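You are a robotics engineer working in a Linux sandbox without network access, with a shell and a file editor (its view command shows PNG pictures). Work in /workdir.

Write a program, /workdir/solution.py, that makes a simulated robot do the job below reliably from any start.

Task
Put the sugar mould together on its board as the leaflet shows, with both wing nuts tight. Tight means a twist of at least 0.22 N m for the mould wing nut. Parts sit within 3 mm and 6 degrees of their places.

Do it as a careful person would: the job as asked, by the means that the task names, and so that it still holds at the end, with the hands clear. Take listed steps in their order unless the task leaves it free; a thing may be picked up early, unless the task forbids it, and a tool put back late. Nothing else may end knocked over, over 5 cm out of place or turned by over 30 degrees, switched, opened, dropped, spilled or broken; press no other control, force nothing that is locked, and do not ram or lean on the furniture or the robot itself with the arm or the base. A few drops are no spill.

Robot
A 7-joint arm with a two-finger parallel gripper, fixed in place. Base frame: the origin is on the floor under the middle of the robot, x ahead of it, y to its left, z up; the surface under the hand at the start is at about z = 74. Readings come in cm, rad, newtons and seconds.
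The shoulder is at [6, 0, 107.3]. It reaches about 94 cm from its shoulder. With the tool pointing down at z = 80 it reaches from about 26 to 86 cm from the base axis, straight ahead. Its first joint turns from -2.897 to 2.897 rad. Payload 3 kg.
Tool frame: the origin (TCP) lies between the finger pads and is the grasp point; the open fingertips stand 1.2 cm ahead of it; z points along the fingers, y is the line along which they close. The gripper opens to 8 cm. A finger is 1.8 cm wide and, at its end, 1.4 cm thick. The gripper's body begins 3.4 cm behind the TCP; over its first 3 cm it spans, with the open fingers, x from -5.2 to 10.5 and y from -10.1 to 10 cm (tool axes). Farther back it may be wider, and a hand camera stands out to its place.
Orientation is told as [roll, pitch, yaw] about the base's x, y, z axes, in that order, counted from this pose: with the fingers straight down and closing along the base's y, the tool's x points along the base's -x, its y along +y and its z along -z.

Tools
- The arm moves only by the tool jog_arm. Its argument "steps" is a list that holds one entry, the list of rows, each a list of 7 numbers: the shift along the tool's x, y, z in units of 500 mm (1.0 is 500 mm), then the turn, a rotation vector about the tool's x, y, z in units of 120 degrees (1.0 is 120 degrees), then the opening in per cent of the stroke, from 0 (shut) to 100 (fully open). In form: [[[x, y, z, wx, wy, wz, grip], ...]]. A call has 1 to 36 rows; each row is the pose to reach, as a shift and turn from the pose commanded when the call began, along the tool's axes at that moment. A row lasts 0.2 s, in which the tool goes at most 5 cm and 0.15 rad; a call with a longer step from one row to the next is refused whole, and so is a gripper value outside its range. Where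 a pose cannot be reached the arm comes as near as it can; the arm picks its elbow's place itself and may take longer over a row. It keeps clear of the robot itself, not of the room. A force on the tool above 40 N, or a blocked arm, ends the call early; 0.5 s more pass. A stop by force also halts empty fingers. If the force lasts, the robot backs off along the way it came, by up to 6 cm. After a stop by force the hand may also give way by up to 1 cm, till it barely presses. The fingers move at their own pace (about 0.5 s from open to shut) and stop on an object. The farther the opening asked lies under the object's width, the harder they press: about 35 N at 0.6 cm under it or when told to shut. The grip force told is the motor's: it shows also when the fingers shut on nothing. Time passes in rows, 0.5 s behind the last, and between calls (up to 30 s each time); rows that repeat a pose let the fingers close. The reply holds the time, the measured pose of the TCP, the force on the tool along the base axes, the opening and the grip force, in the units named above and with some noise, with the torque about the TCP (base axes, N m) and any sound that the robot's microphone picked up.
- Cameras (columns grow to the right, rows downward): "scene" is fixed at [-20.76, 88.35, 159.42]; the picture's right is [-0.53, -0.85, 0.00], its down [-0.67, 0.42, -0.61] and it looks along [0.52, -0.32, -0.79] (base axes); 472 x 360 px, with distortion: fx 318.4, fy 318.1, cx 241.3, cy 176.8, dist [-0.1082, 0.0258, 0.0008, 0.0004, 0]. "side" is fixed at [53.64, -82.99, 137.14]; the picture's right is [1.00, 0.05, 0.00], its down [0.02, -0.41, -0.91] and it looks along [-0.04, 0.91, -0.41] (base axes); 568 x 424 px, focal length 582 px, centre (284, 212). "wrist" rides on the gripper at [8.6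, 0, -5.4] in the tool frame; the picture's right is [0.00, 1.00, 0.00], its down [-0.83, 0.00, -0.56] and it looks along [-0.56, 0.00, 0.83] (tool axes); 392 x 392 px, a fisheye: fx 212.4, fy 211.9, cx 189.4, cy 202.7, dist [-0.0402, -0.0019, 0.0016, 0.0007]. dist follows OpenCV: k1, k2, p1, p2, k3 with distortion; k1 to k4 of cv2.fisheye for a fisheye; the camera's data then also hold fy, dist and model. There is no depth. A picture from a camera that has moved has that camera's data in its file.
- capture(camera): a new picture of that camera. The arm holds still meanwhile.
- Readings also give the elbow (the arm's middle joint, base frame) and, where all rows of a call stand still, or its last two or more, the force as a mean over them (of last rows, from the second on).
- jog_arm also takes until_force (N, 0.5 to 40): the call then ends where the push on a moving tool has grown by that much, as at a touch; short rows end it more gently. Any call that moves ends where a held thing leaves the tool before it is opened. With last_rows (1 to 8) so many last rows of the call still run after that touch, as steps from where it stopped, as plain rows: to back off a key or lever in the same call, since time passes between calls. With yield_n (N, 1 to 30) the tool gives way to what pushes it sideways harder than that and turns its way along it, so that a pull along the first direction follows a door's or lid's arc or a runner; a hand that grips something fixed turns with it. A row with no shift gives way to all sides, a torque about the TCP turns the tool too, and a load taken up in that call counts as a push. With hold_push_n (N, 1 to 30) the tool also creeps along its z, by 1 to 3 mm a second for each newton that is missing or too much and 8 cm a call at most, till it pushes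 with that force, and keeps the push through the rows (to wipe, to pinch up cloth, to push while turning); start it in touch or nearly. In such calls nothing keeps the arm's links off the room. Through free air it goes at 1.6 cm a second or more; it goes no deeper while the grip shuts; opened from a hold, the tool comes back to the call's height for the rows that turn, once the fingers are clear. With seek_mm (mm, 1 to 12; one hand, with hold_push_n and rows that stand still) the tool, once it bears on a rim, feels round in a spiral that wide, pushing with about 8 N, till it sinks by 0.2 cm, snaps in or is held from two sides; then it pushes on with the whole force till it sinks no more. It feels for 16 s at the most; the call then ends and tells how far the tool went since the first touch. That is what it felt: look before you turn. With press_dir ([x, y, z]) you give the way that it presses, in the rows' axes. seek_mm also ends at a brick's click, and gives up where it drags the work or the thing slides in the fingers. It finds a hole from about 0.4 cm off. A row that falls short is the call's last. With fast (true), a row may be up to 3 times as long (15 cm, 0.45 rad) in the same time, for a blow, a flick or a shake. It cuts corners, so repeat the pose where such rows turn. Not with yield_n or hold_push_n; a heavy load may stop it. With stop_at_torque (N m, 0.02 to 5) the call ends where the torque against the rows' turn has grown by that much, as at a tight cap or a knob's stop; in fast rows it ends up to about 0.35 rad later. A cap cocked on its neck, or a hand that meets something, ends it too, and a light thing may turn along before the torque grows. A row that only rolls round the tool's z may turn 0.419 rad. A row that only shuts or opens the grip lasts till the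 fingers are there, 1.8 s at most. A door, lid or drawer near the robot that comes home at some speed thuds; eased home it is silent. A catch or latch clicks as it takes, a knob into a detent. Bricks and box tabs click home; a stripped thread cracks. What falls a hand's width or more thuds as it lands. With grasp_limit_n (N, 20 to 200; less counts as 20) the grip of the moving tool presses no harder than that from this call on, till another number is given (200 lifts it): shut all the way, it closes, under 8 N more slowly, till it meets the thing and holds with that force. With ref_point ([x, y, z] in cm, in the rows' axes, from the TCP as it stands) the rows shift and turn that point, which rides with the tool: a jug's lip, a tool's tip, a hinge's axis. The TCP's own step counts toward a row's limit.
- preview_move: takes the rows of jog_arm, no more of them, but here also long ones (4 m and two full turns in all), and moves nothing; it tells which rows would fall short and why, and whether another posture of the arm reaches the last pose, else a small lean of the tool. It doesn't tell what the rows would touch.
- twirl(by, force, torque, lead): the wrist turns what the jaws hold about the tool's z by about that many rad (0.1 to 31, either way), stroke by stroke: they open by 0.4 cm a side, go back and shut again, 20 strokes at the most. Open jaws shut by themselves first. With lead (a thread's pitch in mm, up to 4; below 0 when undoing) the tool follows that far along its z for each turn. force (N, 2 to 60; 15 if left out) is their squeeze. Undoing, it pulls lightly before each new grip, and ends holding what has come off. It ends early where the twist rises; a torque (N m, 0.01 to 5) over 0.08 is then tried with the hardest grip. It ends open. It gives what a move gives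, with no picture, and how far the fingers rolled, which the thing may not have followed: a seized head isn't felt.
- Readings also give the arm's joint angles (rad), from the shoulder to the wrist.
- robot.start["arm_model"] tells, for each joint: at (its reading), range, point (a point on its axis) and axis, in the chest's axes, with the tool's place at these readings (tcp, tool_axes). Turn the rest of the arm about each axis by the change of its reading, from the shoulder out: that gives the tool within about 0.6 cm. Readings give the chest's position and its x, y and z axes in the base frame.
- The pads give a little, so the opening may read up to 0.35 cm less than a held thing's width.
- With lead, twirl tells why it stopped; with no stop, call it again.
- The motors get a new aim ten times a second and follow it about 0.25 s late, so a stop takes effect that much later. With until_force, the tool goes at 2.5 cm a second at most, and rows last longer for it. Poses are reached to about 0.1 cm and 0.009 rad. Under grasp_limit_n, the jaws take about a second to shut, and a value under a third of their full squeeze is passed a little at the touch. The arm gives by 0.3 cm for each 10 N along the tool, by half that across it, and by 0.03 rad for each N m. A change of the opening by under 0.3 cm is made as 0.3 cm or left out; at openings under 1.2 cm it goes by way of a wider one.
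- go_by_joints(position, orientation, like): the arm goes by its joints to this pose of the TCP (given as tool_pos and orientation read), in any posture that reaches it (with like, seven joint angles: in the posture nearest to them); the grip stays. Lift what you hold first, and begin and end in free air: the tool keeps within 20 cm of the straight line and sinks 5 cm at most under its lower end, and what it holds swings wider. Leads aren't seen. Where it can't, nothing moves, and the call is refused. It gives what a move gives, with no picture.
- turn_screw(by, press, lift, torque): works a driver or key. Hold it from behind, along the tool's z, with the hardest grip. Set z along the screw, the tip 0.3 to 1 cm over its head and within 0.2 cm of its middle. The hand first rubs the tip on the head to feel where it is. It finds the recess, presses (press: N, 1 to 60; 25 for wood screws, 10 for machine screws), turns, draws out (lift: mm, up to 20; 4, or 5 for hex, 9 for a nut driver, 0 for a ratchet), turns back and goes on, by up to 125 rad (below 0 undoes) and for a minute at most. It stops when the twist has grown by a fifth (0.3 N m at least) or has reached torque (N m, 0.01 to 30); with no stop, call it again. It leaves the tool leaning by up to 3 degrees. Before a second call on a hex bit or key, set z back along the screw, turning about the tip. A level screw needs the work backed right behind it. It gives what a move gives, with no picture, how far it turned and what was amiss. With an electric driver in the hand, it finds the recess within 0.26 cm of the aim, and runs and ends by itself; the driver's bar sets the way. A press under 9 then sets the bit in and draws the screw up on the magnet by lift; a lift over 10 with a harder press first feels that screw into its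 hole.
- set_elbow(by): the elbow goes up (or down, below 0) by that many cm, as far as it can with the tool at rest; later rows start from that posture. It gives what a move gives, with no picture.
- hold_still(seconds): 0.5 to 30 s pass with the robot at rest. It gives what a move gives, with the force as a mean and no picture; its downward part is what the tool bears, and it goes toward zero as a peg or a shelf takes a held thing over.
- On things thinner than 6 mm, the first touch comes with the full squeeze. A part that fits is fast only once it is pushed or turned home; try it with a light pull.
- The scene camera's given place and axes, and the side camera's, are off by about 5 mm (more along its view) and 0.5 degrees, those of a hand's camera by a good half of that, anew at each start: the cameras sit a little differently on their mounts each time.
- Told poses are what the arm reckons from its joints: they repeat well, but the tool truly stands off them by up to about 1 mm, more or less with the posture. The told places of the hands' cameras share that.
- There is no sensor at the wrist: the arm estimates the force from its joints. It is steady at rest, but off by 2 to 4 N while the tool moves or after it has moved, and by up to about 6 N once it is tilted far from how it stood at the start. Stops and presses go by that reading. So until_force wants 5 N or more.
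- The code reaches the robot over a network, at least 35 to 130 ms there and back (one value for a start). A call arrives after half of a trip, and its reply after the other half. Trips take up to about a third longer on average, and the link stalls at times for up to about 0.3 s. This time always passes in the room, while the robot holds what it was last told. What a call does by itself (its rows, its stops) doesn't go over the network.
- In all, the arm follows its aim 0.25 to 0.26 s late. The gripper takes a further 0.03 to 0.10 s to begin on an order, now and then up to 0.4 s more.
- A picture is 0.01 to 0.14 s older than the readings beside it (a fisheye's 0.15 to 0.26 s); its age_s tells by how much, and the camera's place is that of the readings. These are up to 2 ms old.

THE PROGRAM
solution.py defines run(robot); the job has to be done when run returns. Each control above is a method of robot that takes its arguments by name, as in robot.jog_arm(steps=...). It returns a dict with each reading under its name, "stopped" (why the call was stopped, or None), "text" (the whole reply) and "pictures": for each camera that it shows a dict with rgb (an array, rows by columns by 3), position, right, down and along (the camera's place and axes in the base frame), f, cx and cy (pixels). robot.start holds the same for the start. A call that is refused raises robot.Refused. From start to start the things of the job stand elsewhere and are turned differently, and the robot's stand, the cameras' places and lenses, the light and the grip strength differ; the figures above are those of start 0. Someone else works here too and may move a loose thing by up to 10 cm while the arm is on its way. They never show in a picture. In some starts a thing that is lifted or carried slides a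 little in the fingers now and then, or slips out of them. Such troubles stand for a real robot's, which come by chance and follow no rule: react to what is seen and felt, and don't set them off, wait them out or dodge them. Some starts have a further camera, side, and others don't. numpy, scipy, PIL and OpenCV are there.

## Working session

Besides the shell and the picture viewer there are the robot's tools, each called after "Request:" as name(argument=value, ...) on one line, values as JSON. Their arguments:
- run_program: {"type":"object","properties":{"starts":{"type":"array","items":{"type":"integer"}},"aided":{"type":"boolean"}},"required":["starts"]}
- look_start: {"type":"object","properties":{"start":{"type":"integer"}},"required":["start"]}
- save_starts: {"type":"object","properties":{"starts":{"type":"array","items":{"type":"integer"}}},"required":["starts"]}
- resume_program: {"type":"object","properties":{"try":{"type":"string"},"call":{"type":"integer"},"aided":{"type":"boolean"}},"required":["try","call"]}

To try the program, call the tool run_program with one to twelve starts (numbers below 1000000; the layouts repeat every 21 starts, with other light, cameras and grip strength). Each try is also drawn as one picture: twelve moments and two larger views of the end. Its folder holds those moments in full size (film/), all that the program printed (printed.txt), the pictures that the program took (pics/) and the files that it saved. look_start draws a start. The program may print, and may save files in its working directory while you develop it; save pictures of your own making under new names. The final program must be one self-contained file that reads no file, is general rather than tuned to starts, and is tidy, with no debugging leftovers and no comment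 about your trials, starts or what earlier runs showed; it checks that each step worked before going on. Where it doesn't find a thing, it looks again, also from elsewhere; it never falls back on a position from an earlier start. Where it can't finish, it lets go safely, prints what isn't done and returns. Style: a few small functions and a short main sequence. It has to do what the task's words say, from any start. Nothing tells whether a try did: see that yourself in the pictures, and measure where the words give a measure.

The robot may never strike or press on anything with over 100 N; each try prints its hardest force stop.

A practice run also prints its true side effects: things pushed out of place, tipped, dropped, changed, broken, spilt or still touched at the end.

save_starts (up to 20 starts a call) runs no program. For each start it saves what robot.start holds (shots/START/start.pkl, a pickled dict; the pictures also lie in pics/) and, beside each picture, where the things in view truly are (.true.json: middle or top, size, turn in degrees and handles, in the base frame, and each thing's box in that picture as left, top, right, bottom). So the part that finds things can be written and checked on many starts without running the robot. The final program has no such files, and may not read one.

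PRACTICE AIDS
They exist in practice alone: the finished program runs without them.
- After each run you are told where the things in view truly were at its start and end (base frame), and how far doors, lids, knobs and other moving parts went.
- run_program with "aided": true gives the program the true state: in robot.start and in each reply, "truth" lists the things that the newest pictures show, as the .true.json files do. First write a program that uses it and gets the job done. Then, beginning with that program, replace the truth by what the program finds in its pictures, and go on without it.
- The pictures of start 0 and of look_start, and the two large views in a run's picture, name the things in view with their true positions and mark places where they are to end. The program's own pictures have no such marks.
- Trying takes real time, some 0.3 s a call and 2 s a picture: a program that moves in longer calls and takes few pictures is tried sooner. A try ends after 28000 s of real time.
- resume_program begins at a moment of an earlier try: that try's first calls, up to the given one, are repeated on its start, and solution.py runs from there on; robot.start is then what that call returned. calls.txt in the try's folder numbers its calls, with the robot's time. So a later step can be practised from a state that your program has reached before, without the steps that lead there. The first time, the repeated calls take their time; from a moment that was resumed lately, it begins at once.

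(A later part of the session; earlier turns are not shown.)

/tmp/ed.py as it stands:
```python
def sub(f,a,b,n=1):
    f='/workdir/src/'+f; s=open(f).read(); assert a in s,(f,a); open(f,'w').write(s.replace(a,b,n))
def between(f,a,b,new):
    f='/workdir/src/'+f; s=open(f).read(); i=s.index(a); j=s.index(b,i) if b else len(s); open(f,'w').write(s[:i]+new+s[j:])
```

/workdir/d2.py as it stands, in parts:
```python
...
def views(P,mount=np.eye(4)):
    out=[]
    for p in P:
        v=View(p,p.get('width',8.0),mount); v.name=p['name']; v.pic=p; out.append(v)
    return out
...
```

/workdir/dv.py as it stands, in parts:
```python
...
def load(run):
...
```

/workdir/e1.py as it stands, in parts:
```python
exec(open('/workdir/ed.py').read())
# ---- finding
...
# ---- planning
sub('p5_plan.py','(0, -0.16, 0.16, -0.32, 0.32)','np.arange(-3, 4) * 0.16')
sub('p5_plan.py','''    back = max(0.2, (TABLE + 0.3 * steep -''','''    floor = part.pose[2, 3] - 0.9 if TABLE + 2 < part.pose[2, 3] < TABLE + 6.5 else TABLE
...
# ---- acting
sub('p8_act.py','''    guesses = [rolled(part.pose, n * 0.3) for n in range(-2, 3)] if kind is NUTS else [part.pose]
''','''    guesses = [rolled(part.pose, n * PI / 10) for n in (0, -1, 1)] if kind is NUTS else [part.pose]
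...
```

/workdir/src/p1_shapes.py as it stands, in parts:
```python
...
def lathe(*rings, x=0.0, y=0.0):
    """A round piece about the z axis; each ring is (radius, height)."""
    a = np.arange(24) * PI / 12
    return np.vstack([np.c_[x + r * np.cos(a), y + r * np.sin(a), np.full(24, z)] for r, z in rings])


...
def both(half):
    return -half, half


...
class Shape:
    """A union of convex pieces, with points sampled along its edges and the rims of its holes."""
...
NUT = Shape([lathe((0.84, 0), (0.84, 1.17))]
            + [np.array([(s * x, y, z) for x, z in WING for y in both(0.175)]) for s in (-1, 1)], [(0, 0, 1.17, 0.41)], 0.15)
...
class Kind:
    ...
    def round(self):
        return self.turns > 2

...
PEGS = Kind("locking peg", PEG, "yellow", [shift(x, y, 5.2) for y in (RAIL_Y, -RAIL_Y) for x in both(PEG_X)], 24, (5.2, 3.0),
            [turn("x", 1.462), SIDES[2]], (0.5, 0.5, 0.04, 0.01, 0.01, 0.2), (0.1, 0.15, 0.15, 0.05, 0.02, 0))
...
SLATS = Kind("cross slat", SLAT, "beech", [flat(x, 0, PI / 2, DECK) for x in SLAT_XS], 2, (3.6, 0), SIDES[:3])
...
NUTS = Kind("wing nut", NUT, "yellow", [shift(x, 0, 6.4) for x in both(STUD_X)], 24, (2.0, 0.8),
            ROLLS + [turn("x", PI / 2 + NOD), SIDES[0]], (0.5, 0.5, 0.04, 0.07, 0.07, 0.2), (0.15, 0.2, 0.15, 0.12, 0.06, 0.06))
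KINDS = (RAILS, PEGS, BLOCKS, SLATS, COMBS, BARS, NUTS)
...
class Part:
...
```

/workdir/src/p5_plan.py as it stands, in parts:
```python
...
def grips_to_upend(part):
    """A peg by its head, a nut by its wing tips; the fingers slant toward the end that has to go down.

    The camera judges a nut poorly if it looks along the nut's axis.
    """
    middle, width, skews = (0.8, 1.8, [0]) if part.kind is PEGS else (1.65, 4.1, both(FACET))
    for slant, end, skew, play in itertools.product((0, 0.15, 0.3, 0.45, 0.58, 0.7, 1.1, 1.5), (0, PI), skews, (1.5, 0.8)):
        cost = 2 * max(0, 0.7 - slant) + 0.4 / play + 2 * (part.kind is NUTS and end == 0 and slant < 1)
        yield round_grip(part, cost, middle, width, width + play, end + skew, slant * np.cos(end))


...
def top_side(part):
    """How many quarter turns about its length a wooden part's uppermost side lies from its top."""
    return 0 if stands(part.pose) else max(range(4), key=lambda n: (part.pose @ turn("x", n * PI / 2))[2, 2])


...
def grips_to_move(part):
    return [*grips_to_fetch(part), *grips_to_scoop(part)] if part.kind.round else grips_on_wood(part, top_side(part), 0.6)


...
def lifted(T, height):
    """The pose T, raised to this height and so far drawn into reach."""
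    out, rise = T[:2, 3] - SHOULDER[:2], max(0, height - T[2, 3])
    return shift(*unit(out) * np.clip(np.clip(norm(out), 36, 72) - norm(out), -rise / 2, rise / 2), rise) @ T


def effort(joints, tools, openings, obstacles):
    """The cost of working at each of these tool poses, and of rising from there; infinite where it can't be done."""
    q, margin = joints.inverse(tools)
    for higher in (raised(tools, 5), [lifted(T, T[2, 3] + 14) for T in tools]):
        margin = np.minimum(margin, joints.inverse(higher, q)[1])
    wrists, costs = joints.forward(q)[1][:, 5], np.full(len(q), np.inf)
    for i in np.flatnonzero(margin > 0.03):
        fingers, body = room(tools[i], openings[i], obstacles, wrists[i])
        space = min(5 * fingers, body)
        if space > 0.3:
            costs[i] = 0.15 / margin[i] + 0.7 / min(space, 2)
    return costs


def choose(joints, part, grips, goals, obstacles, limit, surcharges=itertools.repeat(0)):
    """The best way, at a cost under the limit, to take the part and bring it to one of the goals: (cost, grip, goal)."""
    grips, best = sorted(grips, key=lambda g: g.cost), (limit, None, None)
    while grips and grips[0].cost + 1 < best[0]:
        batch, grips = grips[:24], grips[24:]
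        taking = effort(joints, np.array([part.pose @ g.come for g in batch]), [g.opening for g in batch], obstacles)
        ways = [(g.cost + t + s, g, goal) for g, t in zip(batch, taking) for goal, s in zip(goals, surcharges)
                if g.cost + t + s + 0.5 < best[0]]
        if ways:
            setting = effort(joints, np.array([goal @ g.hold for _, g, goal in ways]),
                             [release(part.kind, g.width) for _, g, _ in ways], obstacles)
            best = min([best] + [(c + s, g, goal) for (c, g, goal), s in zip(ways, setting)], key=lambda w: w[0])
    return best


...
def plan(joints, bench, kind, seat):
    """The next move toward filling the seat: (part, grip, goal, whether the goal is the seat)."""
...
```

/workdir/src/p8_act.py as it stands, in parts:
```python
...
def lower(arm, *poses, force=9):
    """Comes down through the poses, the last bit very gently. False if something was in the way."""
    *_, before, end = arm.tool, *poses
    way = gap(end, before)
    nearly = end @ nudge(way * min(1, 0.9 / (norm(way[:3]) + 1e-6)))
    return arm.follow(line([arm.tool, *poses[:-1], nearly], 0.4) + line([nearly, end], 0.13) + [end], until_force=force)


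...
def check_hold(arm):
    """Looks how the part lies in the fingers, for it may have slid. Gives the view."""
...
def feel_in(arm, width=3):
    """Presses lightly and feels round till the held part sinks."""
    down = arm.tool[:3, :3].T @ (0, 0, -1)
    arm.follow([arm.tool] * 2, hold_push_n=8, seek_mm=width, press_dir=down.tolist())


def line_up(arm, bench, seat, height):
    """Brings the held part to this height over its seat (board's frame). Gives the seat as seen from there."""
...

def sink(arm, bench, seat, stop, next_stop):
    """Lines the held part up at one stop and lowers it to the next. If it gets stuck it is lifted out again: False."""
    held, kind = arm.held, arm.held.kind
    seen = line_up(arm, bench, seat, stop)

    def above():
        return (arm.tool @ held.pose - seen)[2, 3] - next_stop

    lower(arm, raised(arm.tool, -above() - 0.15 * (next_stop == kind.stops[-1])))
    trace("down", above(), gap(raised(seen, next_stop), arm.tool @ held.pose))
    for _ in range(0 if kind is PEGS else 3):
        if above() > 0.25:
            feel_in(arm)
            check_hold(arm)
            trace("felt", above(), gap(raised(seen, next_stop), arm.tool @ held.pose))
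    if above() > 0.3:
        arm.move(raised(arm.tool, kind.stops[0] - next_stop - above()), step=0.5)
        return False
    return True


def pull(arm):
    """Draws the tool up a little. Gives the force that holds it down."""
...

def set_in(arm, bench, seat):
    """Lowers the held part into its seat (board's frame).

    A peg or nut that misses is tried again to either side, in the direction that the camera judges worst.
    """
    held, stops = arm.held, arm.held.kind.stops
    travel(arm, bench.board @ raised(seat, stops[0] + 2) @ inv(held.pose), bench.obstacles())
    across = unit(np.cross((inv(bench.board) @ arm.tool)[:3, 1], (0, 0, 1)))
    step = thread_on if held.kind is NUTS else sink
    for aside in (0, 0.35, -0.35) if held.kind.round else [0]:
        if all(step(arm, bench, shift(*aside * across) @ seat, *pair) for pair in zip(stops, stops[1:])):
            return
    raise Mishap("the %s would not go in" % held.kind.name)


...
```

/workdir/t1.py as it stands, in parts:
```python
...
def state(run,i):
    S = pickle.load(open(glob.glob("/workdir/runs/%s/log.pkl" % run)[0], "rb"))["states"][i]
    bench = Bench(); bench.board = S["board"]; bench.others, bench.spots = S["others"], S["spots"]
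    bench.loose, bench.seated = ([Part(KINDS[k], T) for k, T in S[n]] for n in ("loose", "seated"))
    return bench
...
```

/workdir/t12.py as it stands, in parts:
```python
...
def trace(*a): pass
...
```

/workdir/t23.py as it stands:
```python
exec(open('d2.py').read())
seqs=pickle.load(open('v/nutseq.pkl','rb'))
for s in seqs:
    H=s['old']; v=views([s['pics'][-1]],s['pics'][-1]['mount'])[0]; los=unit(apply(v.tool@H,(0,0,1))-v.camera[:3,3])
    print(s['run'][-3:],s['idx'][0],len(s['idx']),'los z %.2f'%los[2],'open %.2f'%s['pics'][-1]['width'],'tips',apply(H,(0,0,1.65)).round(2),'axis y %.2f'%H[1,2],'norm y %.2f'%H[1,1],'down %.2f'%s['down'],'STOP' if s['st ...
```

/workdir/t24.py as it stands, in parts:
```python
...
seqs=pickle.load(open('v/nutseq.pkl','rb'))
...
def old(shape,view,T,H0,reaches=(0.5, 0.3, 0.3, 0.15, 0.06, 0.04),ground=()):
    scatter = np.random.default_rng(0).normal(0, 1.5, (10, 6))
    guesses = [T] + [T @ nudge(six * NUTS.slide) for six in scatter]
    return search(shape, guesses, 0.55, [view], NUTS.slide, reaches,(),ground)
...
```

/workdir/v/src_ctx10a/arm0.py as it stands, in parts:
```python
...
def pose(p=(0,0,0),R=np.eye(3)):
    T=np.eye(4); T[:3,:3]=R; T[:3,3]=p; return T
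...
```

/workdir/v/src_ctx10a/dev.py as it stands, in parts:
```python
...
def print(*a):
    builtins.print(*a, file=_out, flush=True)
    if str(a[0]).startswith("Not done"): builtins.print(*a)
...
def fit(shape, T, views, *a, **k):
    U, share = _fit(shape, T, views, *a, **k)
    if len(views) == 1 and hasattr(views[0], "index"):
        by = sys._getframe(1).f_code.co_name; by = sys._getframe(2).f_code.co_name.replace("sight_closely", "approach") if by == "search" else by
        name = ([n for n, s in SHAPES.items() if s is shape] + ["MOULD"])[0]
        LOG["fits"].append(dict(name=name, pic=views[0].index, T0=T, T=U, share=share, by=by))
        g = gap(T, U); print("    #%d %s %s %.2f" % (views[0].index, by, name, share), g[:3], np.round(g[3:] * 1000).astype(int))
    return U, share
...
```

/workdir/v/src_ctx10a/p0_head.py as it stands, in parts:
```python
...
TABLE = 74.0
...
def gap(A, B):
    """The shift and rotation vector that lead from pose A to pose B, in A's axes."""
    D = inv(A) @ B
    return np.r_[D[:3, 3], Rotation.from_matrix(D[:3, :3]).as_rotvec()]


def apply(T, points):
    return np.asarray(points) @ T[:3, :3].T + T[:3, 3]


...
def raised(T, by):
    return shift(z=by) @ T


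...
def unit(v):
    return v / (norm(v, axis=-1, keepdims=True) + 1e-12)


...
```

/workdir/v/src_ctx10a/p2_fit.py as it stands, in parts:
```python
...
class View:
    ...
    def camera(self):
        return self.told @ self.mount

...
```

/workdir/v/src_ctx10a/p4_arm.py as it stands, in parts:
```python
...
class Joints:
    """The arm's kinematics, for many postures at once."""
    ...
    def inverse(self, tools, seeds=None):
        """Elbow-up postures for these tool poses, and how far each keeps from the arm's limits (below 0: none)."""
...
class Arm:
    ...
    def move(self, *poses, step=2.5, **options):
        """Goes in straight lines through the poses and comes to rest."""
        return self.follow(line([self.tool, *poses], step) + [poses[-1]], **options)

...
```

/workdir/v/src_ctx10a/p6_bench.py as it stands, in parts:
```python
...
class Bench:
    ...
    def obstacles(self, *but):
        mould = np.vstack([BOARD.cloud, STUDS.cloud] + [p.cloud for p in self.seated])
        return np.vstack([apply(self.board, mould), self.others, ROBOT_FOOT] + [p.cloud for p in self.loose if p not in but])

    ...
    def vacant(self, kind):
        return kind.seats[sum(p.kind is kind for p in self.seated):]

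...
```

```bash
cd /workdir; cat > t29.py <<'E'
exec(open('t24.py').read())
OW=((0.75, 0.3), (1.93, 0.95), (2.1, 1.65), (1.93, 2.22), (1.3, 2.22), (0.75, 1.15))
OLD=Shape([lathe((0.8, 0), (0.8, 1.2))]+[np.array([(s * x, y, z) for x, z in OW for y in both(0.15)]) for s in (-1, 1)], step=0.15)
import collections
res=collections.defaultdict(list)
for s in seqs[::2]:
    V=views(s['pics'],s['pics'][0]['mount']); los=unit(apply(V[-1].tool@s['old'],(0,0,1))-V[-1].camera[:3,3])
    top=los[2]<-.5; H0=inv(V[0].tool)@s['T0']; ray=inv(V[-1].tool)[:3,:3]@los
    for name,shape in (('old',OLD),('new',NUT)):
        T,sh=fit(shape,s['T0'],[V[0]],NUTS.slide,(0.2,0.1,0.05)); H=inv(V[0].tool)@T; a=(apply(H,(0,0,1))-apply(H0,(0,0,1)))@ray
        for v in V[1:]:
            T,sh=old(shape,v,v.tool@H,H0); H=inv(v.tool)@T
        d=apply(H,(0,0,1))-apply(H0,(0,0,1)); res[name,top].append((a,d@ray,sh,s['down']+gap(s['old'],H)[2],s['stopped']))
for k,R in res.items():
    R=np.array(R); print(k,len(R),'take depth %.2f+-%.2f'%(np.median(R[:,0]),R[:,0].std()),'final depth %.2f+-%.2f'%(np.median(R[:,1]),R[:,1].std()),'share %.2f'%R[:,2].mean(),'stop heights',np.sort(R[R[:,4]>0,3]).round(2))
E
timeout 500 python t29.py; python t23.py | cut -c1-170 | awk 'NR%1==0' | grep -v "los z -0.[5-9]\|los z -1" | head -50
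```

```text
('old', np.True_) 18 take depth -0.03+-0.03 final depth -0.14+-0.17 share 0.59 stop heights [0.09 0.11 0.17 0.34 0.71 0.75]
('new', np.True_) 18 take depth -0.03+-0.04 final depth -0.23+-0.12 share 0.75 stop heights [0.02 0.18 0.2  0.31 0.32 0.46]
('old', np.False_) 20 take depth 0.05+-0.03 final depth 0.12+-0.08 share 0.71 stop heights [-0.07 -0.02  0.1   0.13  0.16  0.17  0.21]
('new', np.False_) 20 take depth 0.04+-0.03 final depth 0.11+-0.06 share 0.79 stop heights [-0.04 -0.01  0.1   0.11  0.15  0.19  0.23]
t84 135 4 los z 0.25 open 3.92 tips [-0.43  0.03  0.09] axis y 0.27 norm y -0.05 down -0.06      nut 0.77 nut 0.66
t85 135 4 los z 0.50 open 3.94 tips [-0.45  0.04  0.83] axis y 0.26 norm y 0.03 down 0.03      nut 0.81 nut 0.67
t86 153 4 los z 0.14 open 3.89 tips [-0.46  0.04  1.03] axis y 0.31 norm y 0.04 down 0.21 STOP felt -0.04 nut 0.76
t86 177 4 los z 0.26 open 3.97 tips [-0.5   0.03  0.22] axis y -0.24 norm y -0.02 down -0.02      nut 0.79 nut 0.67
t88 111 4 los z 0.22 open 3.91 tips [-0.5   0.05  0.9 ] axis y 0.27 norm y 0.01 down 0.13      felt -0.02 nut 0.74
t89 123 4 los z 0.17 open 3.92 tips [-0.57  0.04  0.96] axis y 0.29 norm y 0.03 down 0.18 STOP felt 0.06 nut 0.74
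t89 144 4 los z 0.34 open 3.94 tips [-0.54  0.01  0.95] axis y -0.23 norm y -0.06 down 0.02      nut 0.73 nut 0.68
t90 141 4 los z 0.24 open 3.96 tips [-0.39  0.04  0.88] axis y 0.26 norm y -0.01 down -0.03      nut 0.81 nut 0.67
t91 112 4 los z 0.21 open 3.94 tips [-0.56  0.08  0.92] axis y 0.27 norm y -0.08 down 0.13      felt -0.09 nut 0.68
t92 116 4 los z 0.12 open 3.96 tips [-0.62  0.07  0.88] axis y 0.24 norm y 0.00 down 0.15      felt -0.30 nut 0.87
t92 139 4 los z 0.18 open 3.96 tips [-0.54  0.07  0.32] axis y -0.26 norm y -0.03 down 0.03      nut 0.74 nut 0.70
t93 121 4 los z 0.16 open 3.96 tips [-0.64 -0.02  0.71] axis y 0.24 norm y -0.02 down 0.20 STOP felt -0.03 nut 0.81
t87 175 5 los z 0.19 open 3.93 tips [-0.58  0.04  0.17] axis y -0.31 norm y 0.00 down 0.12      felt -0.09 nut 0.81
100 120 5 los z 0.26 open 3.92 tips [-0.39  0.02  0.93] axis y 0.25 norm y 0.03 down 0.01      nut 0.69 nut 0.71
101 119 5 los z 0.17 open 3.98 tips [-0.54  0.04  0.85] axis y 0.25 norm y -0.01 down 0.16      felt -0.05 nut 0.75
103 159 5 los z 0.12 open 3.95 tips [-0.42  0.02  0.81] axis y 0.26 norm y 0.04 down 0.13      felt -0.07 nut 0.69
t94 196 4 los z 0.25 open 3.94 tips [-0.5   0.07  0.34] axis y 0.25 norm y -0.01 down 0.03      nut 0.70 nut 0.63
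t95 173 5 los z 0.20 open 3.93 tips [-0.57 -0.02  0.31] axis y -0.24 norm y 0.05 down 0.13 STOP felt -0.04 nut 0.78
t96 171 5 los z 0.18 open 3.87 tips [-0.24  0.02  1.  ] axis y 0.36 norm y 0.02 down 0.16 STOP felt -0.04 nut 0.73
t96 195 5 los z 0.22 open 3.94 tips [-0.61  0.05  0.33] axis y 0.27 norm y -0.07 down 0.16 STOP felt -0.07 nut 0.83
t97 129 5 los z 0.27 open 3.97 tips [-0.67  0.02  0.82] axis y 0.24 norm y 0.02 down 0.19 STOP felt -0.13 nut 0.67
t97 150 5 los z 0.16 open 3.96 tips [-0.41 -0.    0.77] axis y 0.26 norm y -0.05 down 0.04      nut 0.74 nut 0.70
t98 126 5 los z 0.12 open 3.94 tips [-0.48  0.04  0.79] axis y 0.26 norm y 0.05 down 0.16 STOP felt -0.05 nut 0.77
t98 148 5 los z 0.12 open 3.94 tips [-0.5   0.06  0.72] axis y 0.25 norm y -0.04 down -0.02      nut 0.78 nut 0.67
105 176 5 los z 0.15 open 3.96 tips [-0.52  0.05  0.21] axis y 0.30 norm y -0.05 down 0.17 STOP felt -0.04 nut 0.74
106 163 4 los z 0.46 open 3.97 tips [-0.41  0.05  0.77] axis y 0.24 norm y 0.03 down -0.05      nut 0.82 nut 0.65
107 139 3 los z 0.14 open 3.92 tips [-0.56  0.06  1.06] axis y 0.29 norm y 0.01 down 0.14      felt -0.04 nut 0.80
107 177 5 los z 0.19 open 3.96 tips [-0.55  0.07  0.31] axis y -0.25 norm y -0.01 down 0.06      nut 0.81 nut 0.65
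108 298 5 los z 0.28 open 3.93 tips [-0.38  0.01  0.14] axis y 0.27 norm y -0.12 down -0.07 STOP nut 0.76 nut 0.58
110 144 5 los z 0.21 open 3.97 tips [-0.66 -0.01  0.92] axis y 0.24 norm y 0.02 down 0.11      felt -0.54 nut 0.73
110 165 4 los z 0.23 open 3.97 tips [-0.62  0.    0.91] axis y -0.25 norm y -0.00 down 0.10 STOP felt -0.12 nut 0.84
111 154 5 los z 0.12 open 3.91 tips [-0.62 -0.    0.96] axis y 0.26 norm y 0.03 down 0.15      felt -0.08 nut 0.83
111 176 5 los z 0.12 open 3.94 tips [-0.5  -0.01  0.85] axis y -0.25 norm y -0.00 down -0.06      nut 0.72 nut 0.72
112 119 3 los z 0.16 open 3.94 tips [-0.47  0.04  0.84] axis y 0.25 norm y -0.00 down 0.12      felt -0.08 nut 0.69
112 142 5 los z 0.18 open 3.96 tips [-0.51  0.08  0.19] axis y -0.25 norm y -0.01 down -0.07      nut 0.84 nut 0.68
113 118 3 los z 0.14 open 3.96 tips [-0.54 -0.02  0.81] axis y 0.22 norm y 0.01 down 0.12      felt -0.12 nut 0.64
113 140 4 los z 0.21 open 3.96 tips [-0.6  -0.01  0.23] axis y -0.27 norm y -0.02 down -0.02 STOP nut 0.79 nut 0.76
114 138 5 los z 0.15 open 3.93 tips [-0.52  0.04  0.87] axis y 0.28 norm y 0.03 down 0.15 STOP felt -0.04 nut 0.80
116 121 3 los z 0.17 open 3.96 tips [-0.55  0.04  0.83] axis y 0.25 norm y -0.03 down 0.15      felt -0.04 nut 0.80
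117 179 5 los z 0.28 open 3.96 tips [-0.45  0.01  0.87] axis y 0.25 norm y -0.01 down -0.02      nut 0.77 nut 0.63
118 168 4 los z 0.13 open 3.91 tips [-0.47  0.03  0.9 ] axis y 0.28 norm y 0.02 down 0.17      felt -0.03 nut 0.69
118 188 4 los z 0.14 open 3.92 tips [-0.36  0.    0.72] axis y 0.27 norm y -0.04 down -0.08      nut 0.76 nut 0.63
119 140 4 los z 0.11 open 3.89 tips [-0.52  0.03  1.1 ] axis y 0.30 norm y 0.03 down 0.15      felt -0.06 nut 0.69
119 160 4 los z 0.27 open 3.92 tips [-0.55  0.04  0.91] axis y 0.28 norm y -0.03 down -0.04      nut 0.82 nut 0.75
121 136 5 los z 0.20 open 3.98 tips [-0.67  0.01  0.82] axis y 0.23 norm y -0.00 down 0.14 STOP felt -0.15 nut 0.77
122 162 5 los z 0.10 open 3.95 tips [-0.66  0.01  0.83] axis y 0.23 norm y 0.04 down 0.12 STOP felt -0.07 nut -0.03
124 166 5 los z 0.24 open 3.94 tips [-0.6   0.04  0.29] axis y -0.27 norm y -0.06 down 0.10      felt -0.10 nut 0.75
```

```bash
cd /workdir; cp v/src_ctx10a/p8_act.py src/p8_act.py; python - <<'E'
exec(open('/workdir/ed.py').read())
between('p8_act.py','def sink(','def set_in(','''def sink(arm, bench, seat, stop, next_stop):
    """Lines the held part up at one stop and lowers it to the next. If it sticks or strays it is lifted again: False."""
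    held, kind = arm.held, arm.held.kind
    goal = raised(line_up(arm, bench, seat, stop), next_stop)

    def off():
        return (arm.tool @ held.pose - goal)[:3, 3]

    lower(arm, raised(arm.tool, -off()[2] - 0.15 * (next_stop == kind.stops[-1])))
    trace("down", off()[2], gap(goal, arm.tool @ held.pose))
    for enough in {PEGS: (), NUTS: (0.06, 0.25, 0.25)}.get(kind, (0.25,) * 3):
        if off()[2] > enough:
            feel_in(arm)
            check_hold(arm)
            trace("felt", off()[2], gap(goal, arm.tool @ held.pose))
    if off()[2] > 0.3 or (kind is NUTS and norm(off()[:2]) > 0.5):
        arm.move(raised(arm.tool, kind.stops[0] - next_stop - off()[2]), step=0.5)
        return False
    return True


''')
sub('p5_plan.py',' + 2 * (part.kind is NUTS and end == 0 and slant < 1)',' + 4 * (part.kind is NUTS and end == 0 and slant < 1)')
E
cat t12.py; cat > t30.py <<'E'
"nut plans with the present costs, at the logged states"
exec(open('d2.py').read())
import glob
J=Joints(pickle.load(open('shots/0/start.pkl','rb')))
for d in sorted(glob.glob('runs/052_*')+glob.glob('runs/054_*'))[int(sys.argv[1])::2]:
    try: S=pickle.load(open(d+'/log.pkl','rb'))['states']
    except Exception: continue
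    seen=set()
    for s in S:
        n=len(s['seated'])
        if n<17 or n in seen: continue
        seen.add(n)
        b=Bench(); b.board=s['board']; b.others,b.spots=s['others'],s['spots']
        b.loose,b.seated=([Part(KINDS[k],T) for k,T in s[m]] for m in ('loose','seated'))
        t0=time.time(); out=[]
        try:
            for _ in range(3):
                part,g,goal,direct=plan(J,b,NUTS,b.vacant(NUTS)[0])
                out.append(('direct' if direct else 'relay')+' %.1f'%g.cost+(' TOP' if direct and g.cost>4 else ''))
                if direct: break
                part.pose=goal
        except Mishap as e: out.append(str(e))
        print(d[5:],n,out,'%.0fs'%(time.time()-t0),flush=True)
E
(timeout 400 python t30.py 0 > v/a0.txt 2>&1 &  timeout 400 python t30.py 1 > v/a1.txt 2>&1; wait); cat v/a0.txt v/a1.txt
```

```text
"t12.py RUN:time ... : offline plan from the logged state nearest after that time"
exec(open('t1.py').read())
def trace(*a): pass
for a in sys.argv[1:]:
    r,t=a.split(':'); SS=pickle.load(open(glob.glob("runs/%s/log.pkl"%r)[0],"rb"))["states"]; i=min(range(len(SS)),key=lambda i:abs(SS[i]['t']-float(t))); b=state(r,i)
    kind=[k for k in KINDS if b.vacant(k)][0]; t0=time.time()
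    try:
        p,g,goal,direct=plan(J,b,kind,b.vacant(kind)[0]); T=p.pose@g.hold; U=goal@g.hold
        print(a,i,kind.name,'direct' if direct else 'relay' if g.width else 'SLIDE','cost %.1f w %.1f'%(g.cost,g.width),'at',apply(inv(b.board),p.pose[:3,3]).round(1),'r %.0f'%norm(p.pose[:2,3]-SHOULDER[:2]),'pick z',T[:3,2].round(2),'set',U[:3,3].round(1),U[:3,2].round(2),'%.1fs'%(time.time()-t0))
    except Mishap as e: print(a,i,e,[(apply(inv(b.board),p.pose[:3,3]).round(1),'r %.0f'%norm(p.pose[:2,3]-SHOULDER[:2])) for p in b.loose if p.kind is kind])
052_start105 17 ['direct 0.3'] 5s
052_start105 18 ['relay 2.4', 'direct 0.3'] 60s
052_start107 17 ['direct 0.3'] 6s
052_start107 18 ['relay 1.0', 'direct 0.3'] 93s
052_start109 17 ['direct 0.3'] 6s
052_start109 18 ['relay 1.3', 'direct 0.3'] 92s
052_start111 17 ['direct 0.3'] 10s
052_start111 18 ['direct 0.3'] 8s
052_start113 17 ['direct 0.3'] 5s
052_start113 18 ['relay 1.6', 'direct 0.3'] 103s
054_start117 17 ['direct 0.5'] 5s
052_start106 17 ['direct 0.3'] 5s
052_start106 18 ['direct 0.8'] 2s
052_start108 17 ['relay 0.6', 'direct 0.3'] 72s
052_start108 18 ['relay 0.3', 'direct 0.3'] 92s
052_start110 17 ['direct 0.5'] 11s
052_start110 18 ['direct 0.5'] 8s
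052_start112 17 ['direct 0.3'] 5s
052_start112 18 ['relay 1.6', 'direct 0.3'] 102s
052_start114 17 ['direct 0.3'] 7s
052_start114 18 ['relay 2.0', 'direct 0.3'] 96s
```

```bash
cd /workdir; cat t1.py; grep -v "#" runs/054_start115/log.txt | awk '/t 3772.6/{f=1} f' | head -24 | cut -c1-230; cat > t31.py <<'E'
exec(open('t1.py').read())
def trace(*a): pass
SS=pickle.load(open("runs/054_start115/log.pkl","rb"))["states"]; b=state('054_start115',41)
p,g,goal,direct=plan(J,b,SLATS,b.vacant(SLATS)[0]); print(direct,g.cost,(p.pose@g.come)[:3,3],(p.pose@g.come)[:3,2],(p.pose@g.wait)[:3,3])
for T in (p.pose@g.come,p.pose@g.wait,goal@g.hold):
    q,m=J.inverse([T]); print(q,m)
W=p.pose@g.wait
for h in TABLE+np.array([12,16,21,27,34,42,50]):
    E=lifted(W,h); q,m=J.inverse([E]); print(h,E[:3,3].round(1),q.round(2),m.round(2))
E
timeout 300 python t31.py
```

```text
exec(open('d2.py').read())
st=pickle.load(open('shots/0/start.pkl','rb'))
J=Joints(st)
def state(run,i):
    S = pickle.load(open(glob.glob("/workdir/runs/%s/log.pkl" % run)[0], "rb"))["states"][i]
    bench = Bench(); bench.board = S["board"]; bench.others, bench.spots = S["others"], S["spots"]
    bench.loose, bench.seated = ([Part(KINDS[k], T) for k, T in S[n]] for n in ("loose", "seated"))
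    return bench
if sys.argv[0]=='t1.py':
  for s in (43,49,51,44,45,55,42):
    b=state('017_start%d'%s,-1)
    for seat in NUTS.seats:
        p,g,goal,direct=plan(J,b,NUTS,seat); T=p.pose@g.hold; U=goal@g.hold
        print(s,direct,'%.1f'%g.cost,'pick z,x',T[2,2].round(2),T[2,0].round(2),'set',(inv(b.board)@U)[:3,2].round(2),U[2,0].round(2)); b.loose.remove(p)
cross slat cost 1.8 t 3772.6 direct w 0.79 2.3 [ 1.  -0.   2.8] [-0.56  0.   -0.83] call 2225
    NOTE refused it found no way there; nothing moved [ 67.31  -1.58 100.93] [-0.02  1.18 -0.    0.39 -0.02  2.53 -0.03]
    NOTE refused it found no way there; nothing moved [ 67.31  -1.58 100.93] [-0.02  1.18 -0.    0.39 -0.02  2.53 -0.03]
    NOTE refused it found no way there; nothing moved [ 67.31  -1.58 100.93] [-0.02  1.18 -0.    0.39 -0.02  2.53 -0.03]
    NOTE refused it found no way there; nothing moved [ 67.31  -1.58 100.93] [-0.02  1.18 -0.    0.39 -0.02  2.53 -0.03]
    NOTE refused it found no way there; nothing moved [ 67.31  -1.58 100.93] [-0.02  1.18 -0.    0.39 -0.02  2.53 -0.03]
    !! t=3783.2 None ['out of reach, approached as far as the arm can: row 1 (row 1: the arm is stretched; short by 1.3 cm and 0.017 rad)'] [-0.7, -1.3, 1.1] 2.35
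MISHAP the arm was stopped on its way 3783.2 [ 64.85  -1.58 100.18] 2.35 call 2231
    !! t=3785.7 None ['out of reach, approached as far as the arm can: row 1 (row 1: the arm is stretched; short by 0.6 cm and 0.0 rad)'] [-0.4, -1.7, 0.7] 3.43
    stock cross slat [ 8.45 -5.99  9.76] up [ 1.  0. -0.]
cross slat cost 1.8 t 3842.5 direct w 0.79 2.3 [ 1.  -0.   2.8] [-0.56  0.   -0.83] call 2286
    NOTE refused it found no way there; nothing moved [67.34 -1.59 94.92] [-0.02  1.28 -0.    0.37 -0.02  2.46 -0.02]
    NOTE refused it found no way there; nothing moved [67.34 -1.59 94.92] [-0.02  1.28 -0.    0.37 -0.02  2.46 -0.02]
    NOTE refused it found no way there; nothing moved [67.34 -1.59 94.92] [-0.02  1.28 -0.    0.37 -0.02  2.46 -0.02]
    NOTE refused it found no way there; nothing moved [67.34 -1.59 94.92] [-0.02  1.28 -0.    0.37 -0.02  2.46 -0.02]
    !! t=3878.8 None ['out of reach, approached as far as the arm can: row 1 (row 1: the arm is stretched; short by 1.3 cm and 0.035 rad)'] [-0.5, 0.3, 2.2] 2.31
MISHAP the arm was stopped on its way 3878.8 [67.11  3.44 94.56] 2.31 call 2291
    !! t=3881.4 None ['out of reach, approached as far as the arm can: row 1 (row 1: the arm is stretched; short by 0.6 cm and 0.0 rad)'] [-0.8, -0.5, 1.3] 3.33
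    stock cross slat [ 8.43 -5.98  9.76] up [ 1.  0. -0.]
cross slat cost 1.8 t 3939.1 direct w 0.79 2.3 [ 1.  -0.   2.8] [-0.56  0.   -0.83] call 2346
    NOTE refused it found no way there; nothing moved [67.36 -1.5  94.9 ] [-0.01  1.28 -0.    0.37 -0.02  2.46 -0.03]
    NOTE refused it found no way there; nothing moved [67.36 -1.5  94.9 ] [-0.01  1.28 -0.    0.37 -0.02  2.46 -0.03]
    NOTE refused it found no way there; nothing moved [67.36 -1.5  94.9 ] [-0.01  1.28 -0.    0.37 -0.02  2.46 -0.03]
    NOTE refused it found no way there; nothing moved [67.36 -1.5  94.9 ] [-0.01  1.28 -0.    0.37 -0.02  2.46 -0.03]
True 1.7666666666666668 [61.792 -1.514 84.736] [-0.826  0.001 -0.564] [67.292 -1.525 84.73 ]
[[-0.02   1.004 -0.001  1.134 -0.017  1.976 -0.016]] [0.664]
[[-0.018  1.449 -0.001  0.311 -0.018  2.345 -0.021]] [-1.]
[[-0.02   0.963 -0.     1.277 -0.011  1.503 -3.154]] [0.493]
86.0 [67.3 -1.5 86. ] [[-0.02  1.43 -0.    0.32 -0.02  2.36 -0.02]] [-1.]
90.0 [67.3 -1.5 90. ] [[-0.02  1.33 -0.    0.4  -0.02  2.38 -0.02]] [-1.]
95.0 [67.3 -1.5 95. ] [[-0.02  1.27 -0.    0.37 -0.02  2.46 -0.02]] [-1.]
101.0 [ 67.3  -1.5 101. ] [[-0.02  1.18 -0.    0.39 -0.02  2.52 -0.03]] [-1.]
108.0 [ 67.3  -1.5 108. ] [[-0.02  1.08 -0.    0.4  -0.02  2.6  -0.03]] [-1.]
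116.0 [ 67.3  -1.5 116. ] [[-0.02  0.98 -0.    0.41 -0.02  2.69 -0.03]] [-1.]
124.0 [ 67.3  -1.5 124. ] [[-0.02  0.88 -0.    0.41 -0.02  2.77 -0.03]] [-1.]
```

```bash
cd /workdir; python - <<'E'
exec(open('/workdir/ed.py').read())
sub('p5_plan.py','''def effort(joints, tools, openings, obstacles):
    """The cost of working at each of these tool poses, and of rising from there; infinite where it can't be done."""
    q, margin = joints.inverse(tools)
    for higher in (raised(tools, 5), [lifted(T, T[2, 3] + 14) for T in tools]):
''','''def effort(joints, tools, openings, obstacles, waits=None):
    """The cost of working at each of these tool poses, and of getting there; infinite where it can't be done."""
    q, margin = joints.inverse(tools)
    for higher in (raised(tools, 5) if waits is None else waits, [lifted(T, T[2, 3] + 14) for T in tools]):
''')
sub('p5_plan.py','''        taking = effort(joints, np.array([part.pose @ g.come for g in batch]), [g.opening for g in batch], obstacles)
''','''        taking = effort(joints, part.pose @ [g.come for g in batch], [g.opening for g in batch], obstacles,
                        part.pose @ [g.wait for g in batch])
''')
E
timeout 200 python t12.py 054_start115:3772.6; cat > t31.py <<'E'
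exec(open('t1.py').read())
def trace(*a): pass
SS=pickle.load(open("runs/054_start115/log.pkl","rb"))["states"]; i=min(range(len(SS)),key=lambda i:abs(SS[i]['t']-1095.6)); b=state('054_start115',i); print(i)
for p in b.loose:
    if p.kind is SLATS:
        G=list(grips_to_move(p)); c=effort(J,p.pose@[g.come for g in G],[g.opening for g in G],b.obstacles(p))
        print(apply(inv(b.board),p.pose[:3,3]).round(1),top_side(p),len(G),np.isfinite(c).sum(),[(round(g.cost,1),g.hold[:3,3].round(1),g.hold[:3,2].round(2)) for g,x in zip(G,c) if np.isfinite(x)][:5])
E
timeout 200 python t31.py; python t5.py 054_start115:$(timeout 200 python t31.py | head -1)
```

```text
054_start115:3772.6 41 cross slat relay cost 6.3 w 0.8 at [ 8.5 -7.5  9.7] r 53 pick z [-0.83  0.   -0.56] set [ 83.4 -20.1  76.8] [ 0.55 -0.14 -0.83] 33.1s
16
[24.5 -3.4  0.3] 3 1512 0 []
054_start115
  wing nut uv [ 0.1 14.2  0.8] r 75 yaw-rel -137
  wing nut uv [24.8  2.   0.8] r 65 yaw-rel 88
```

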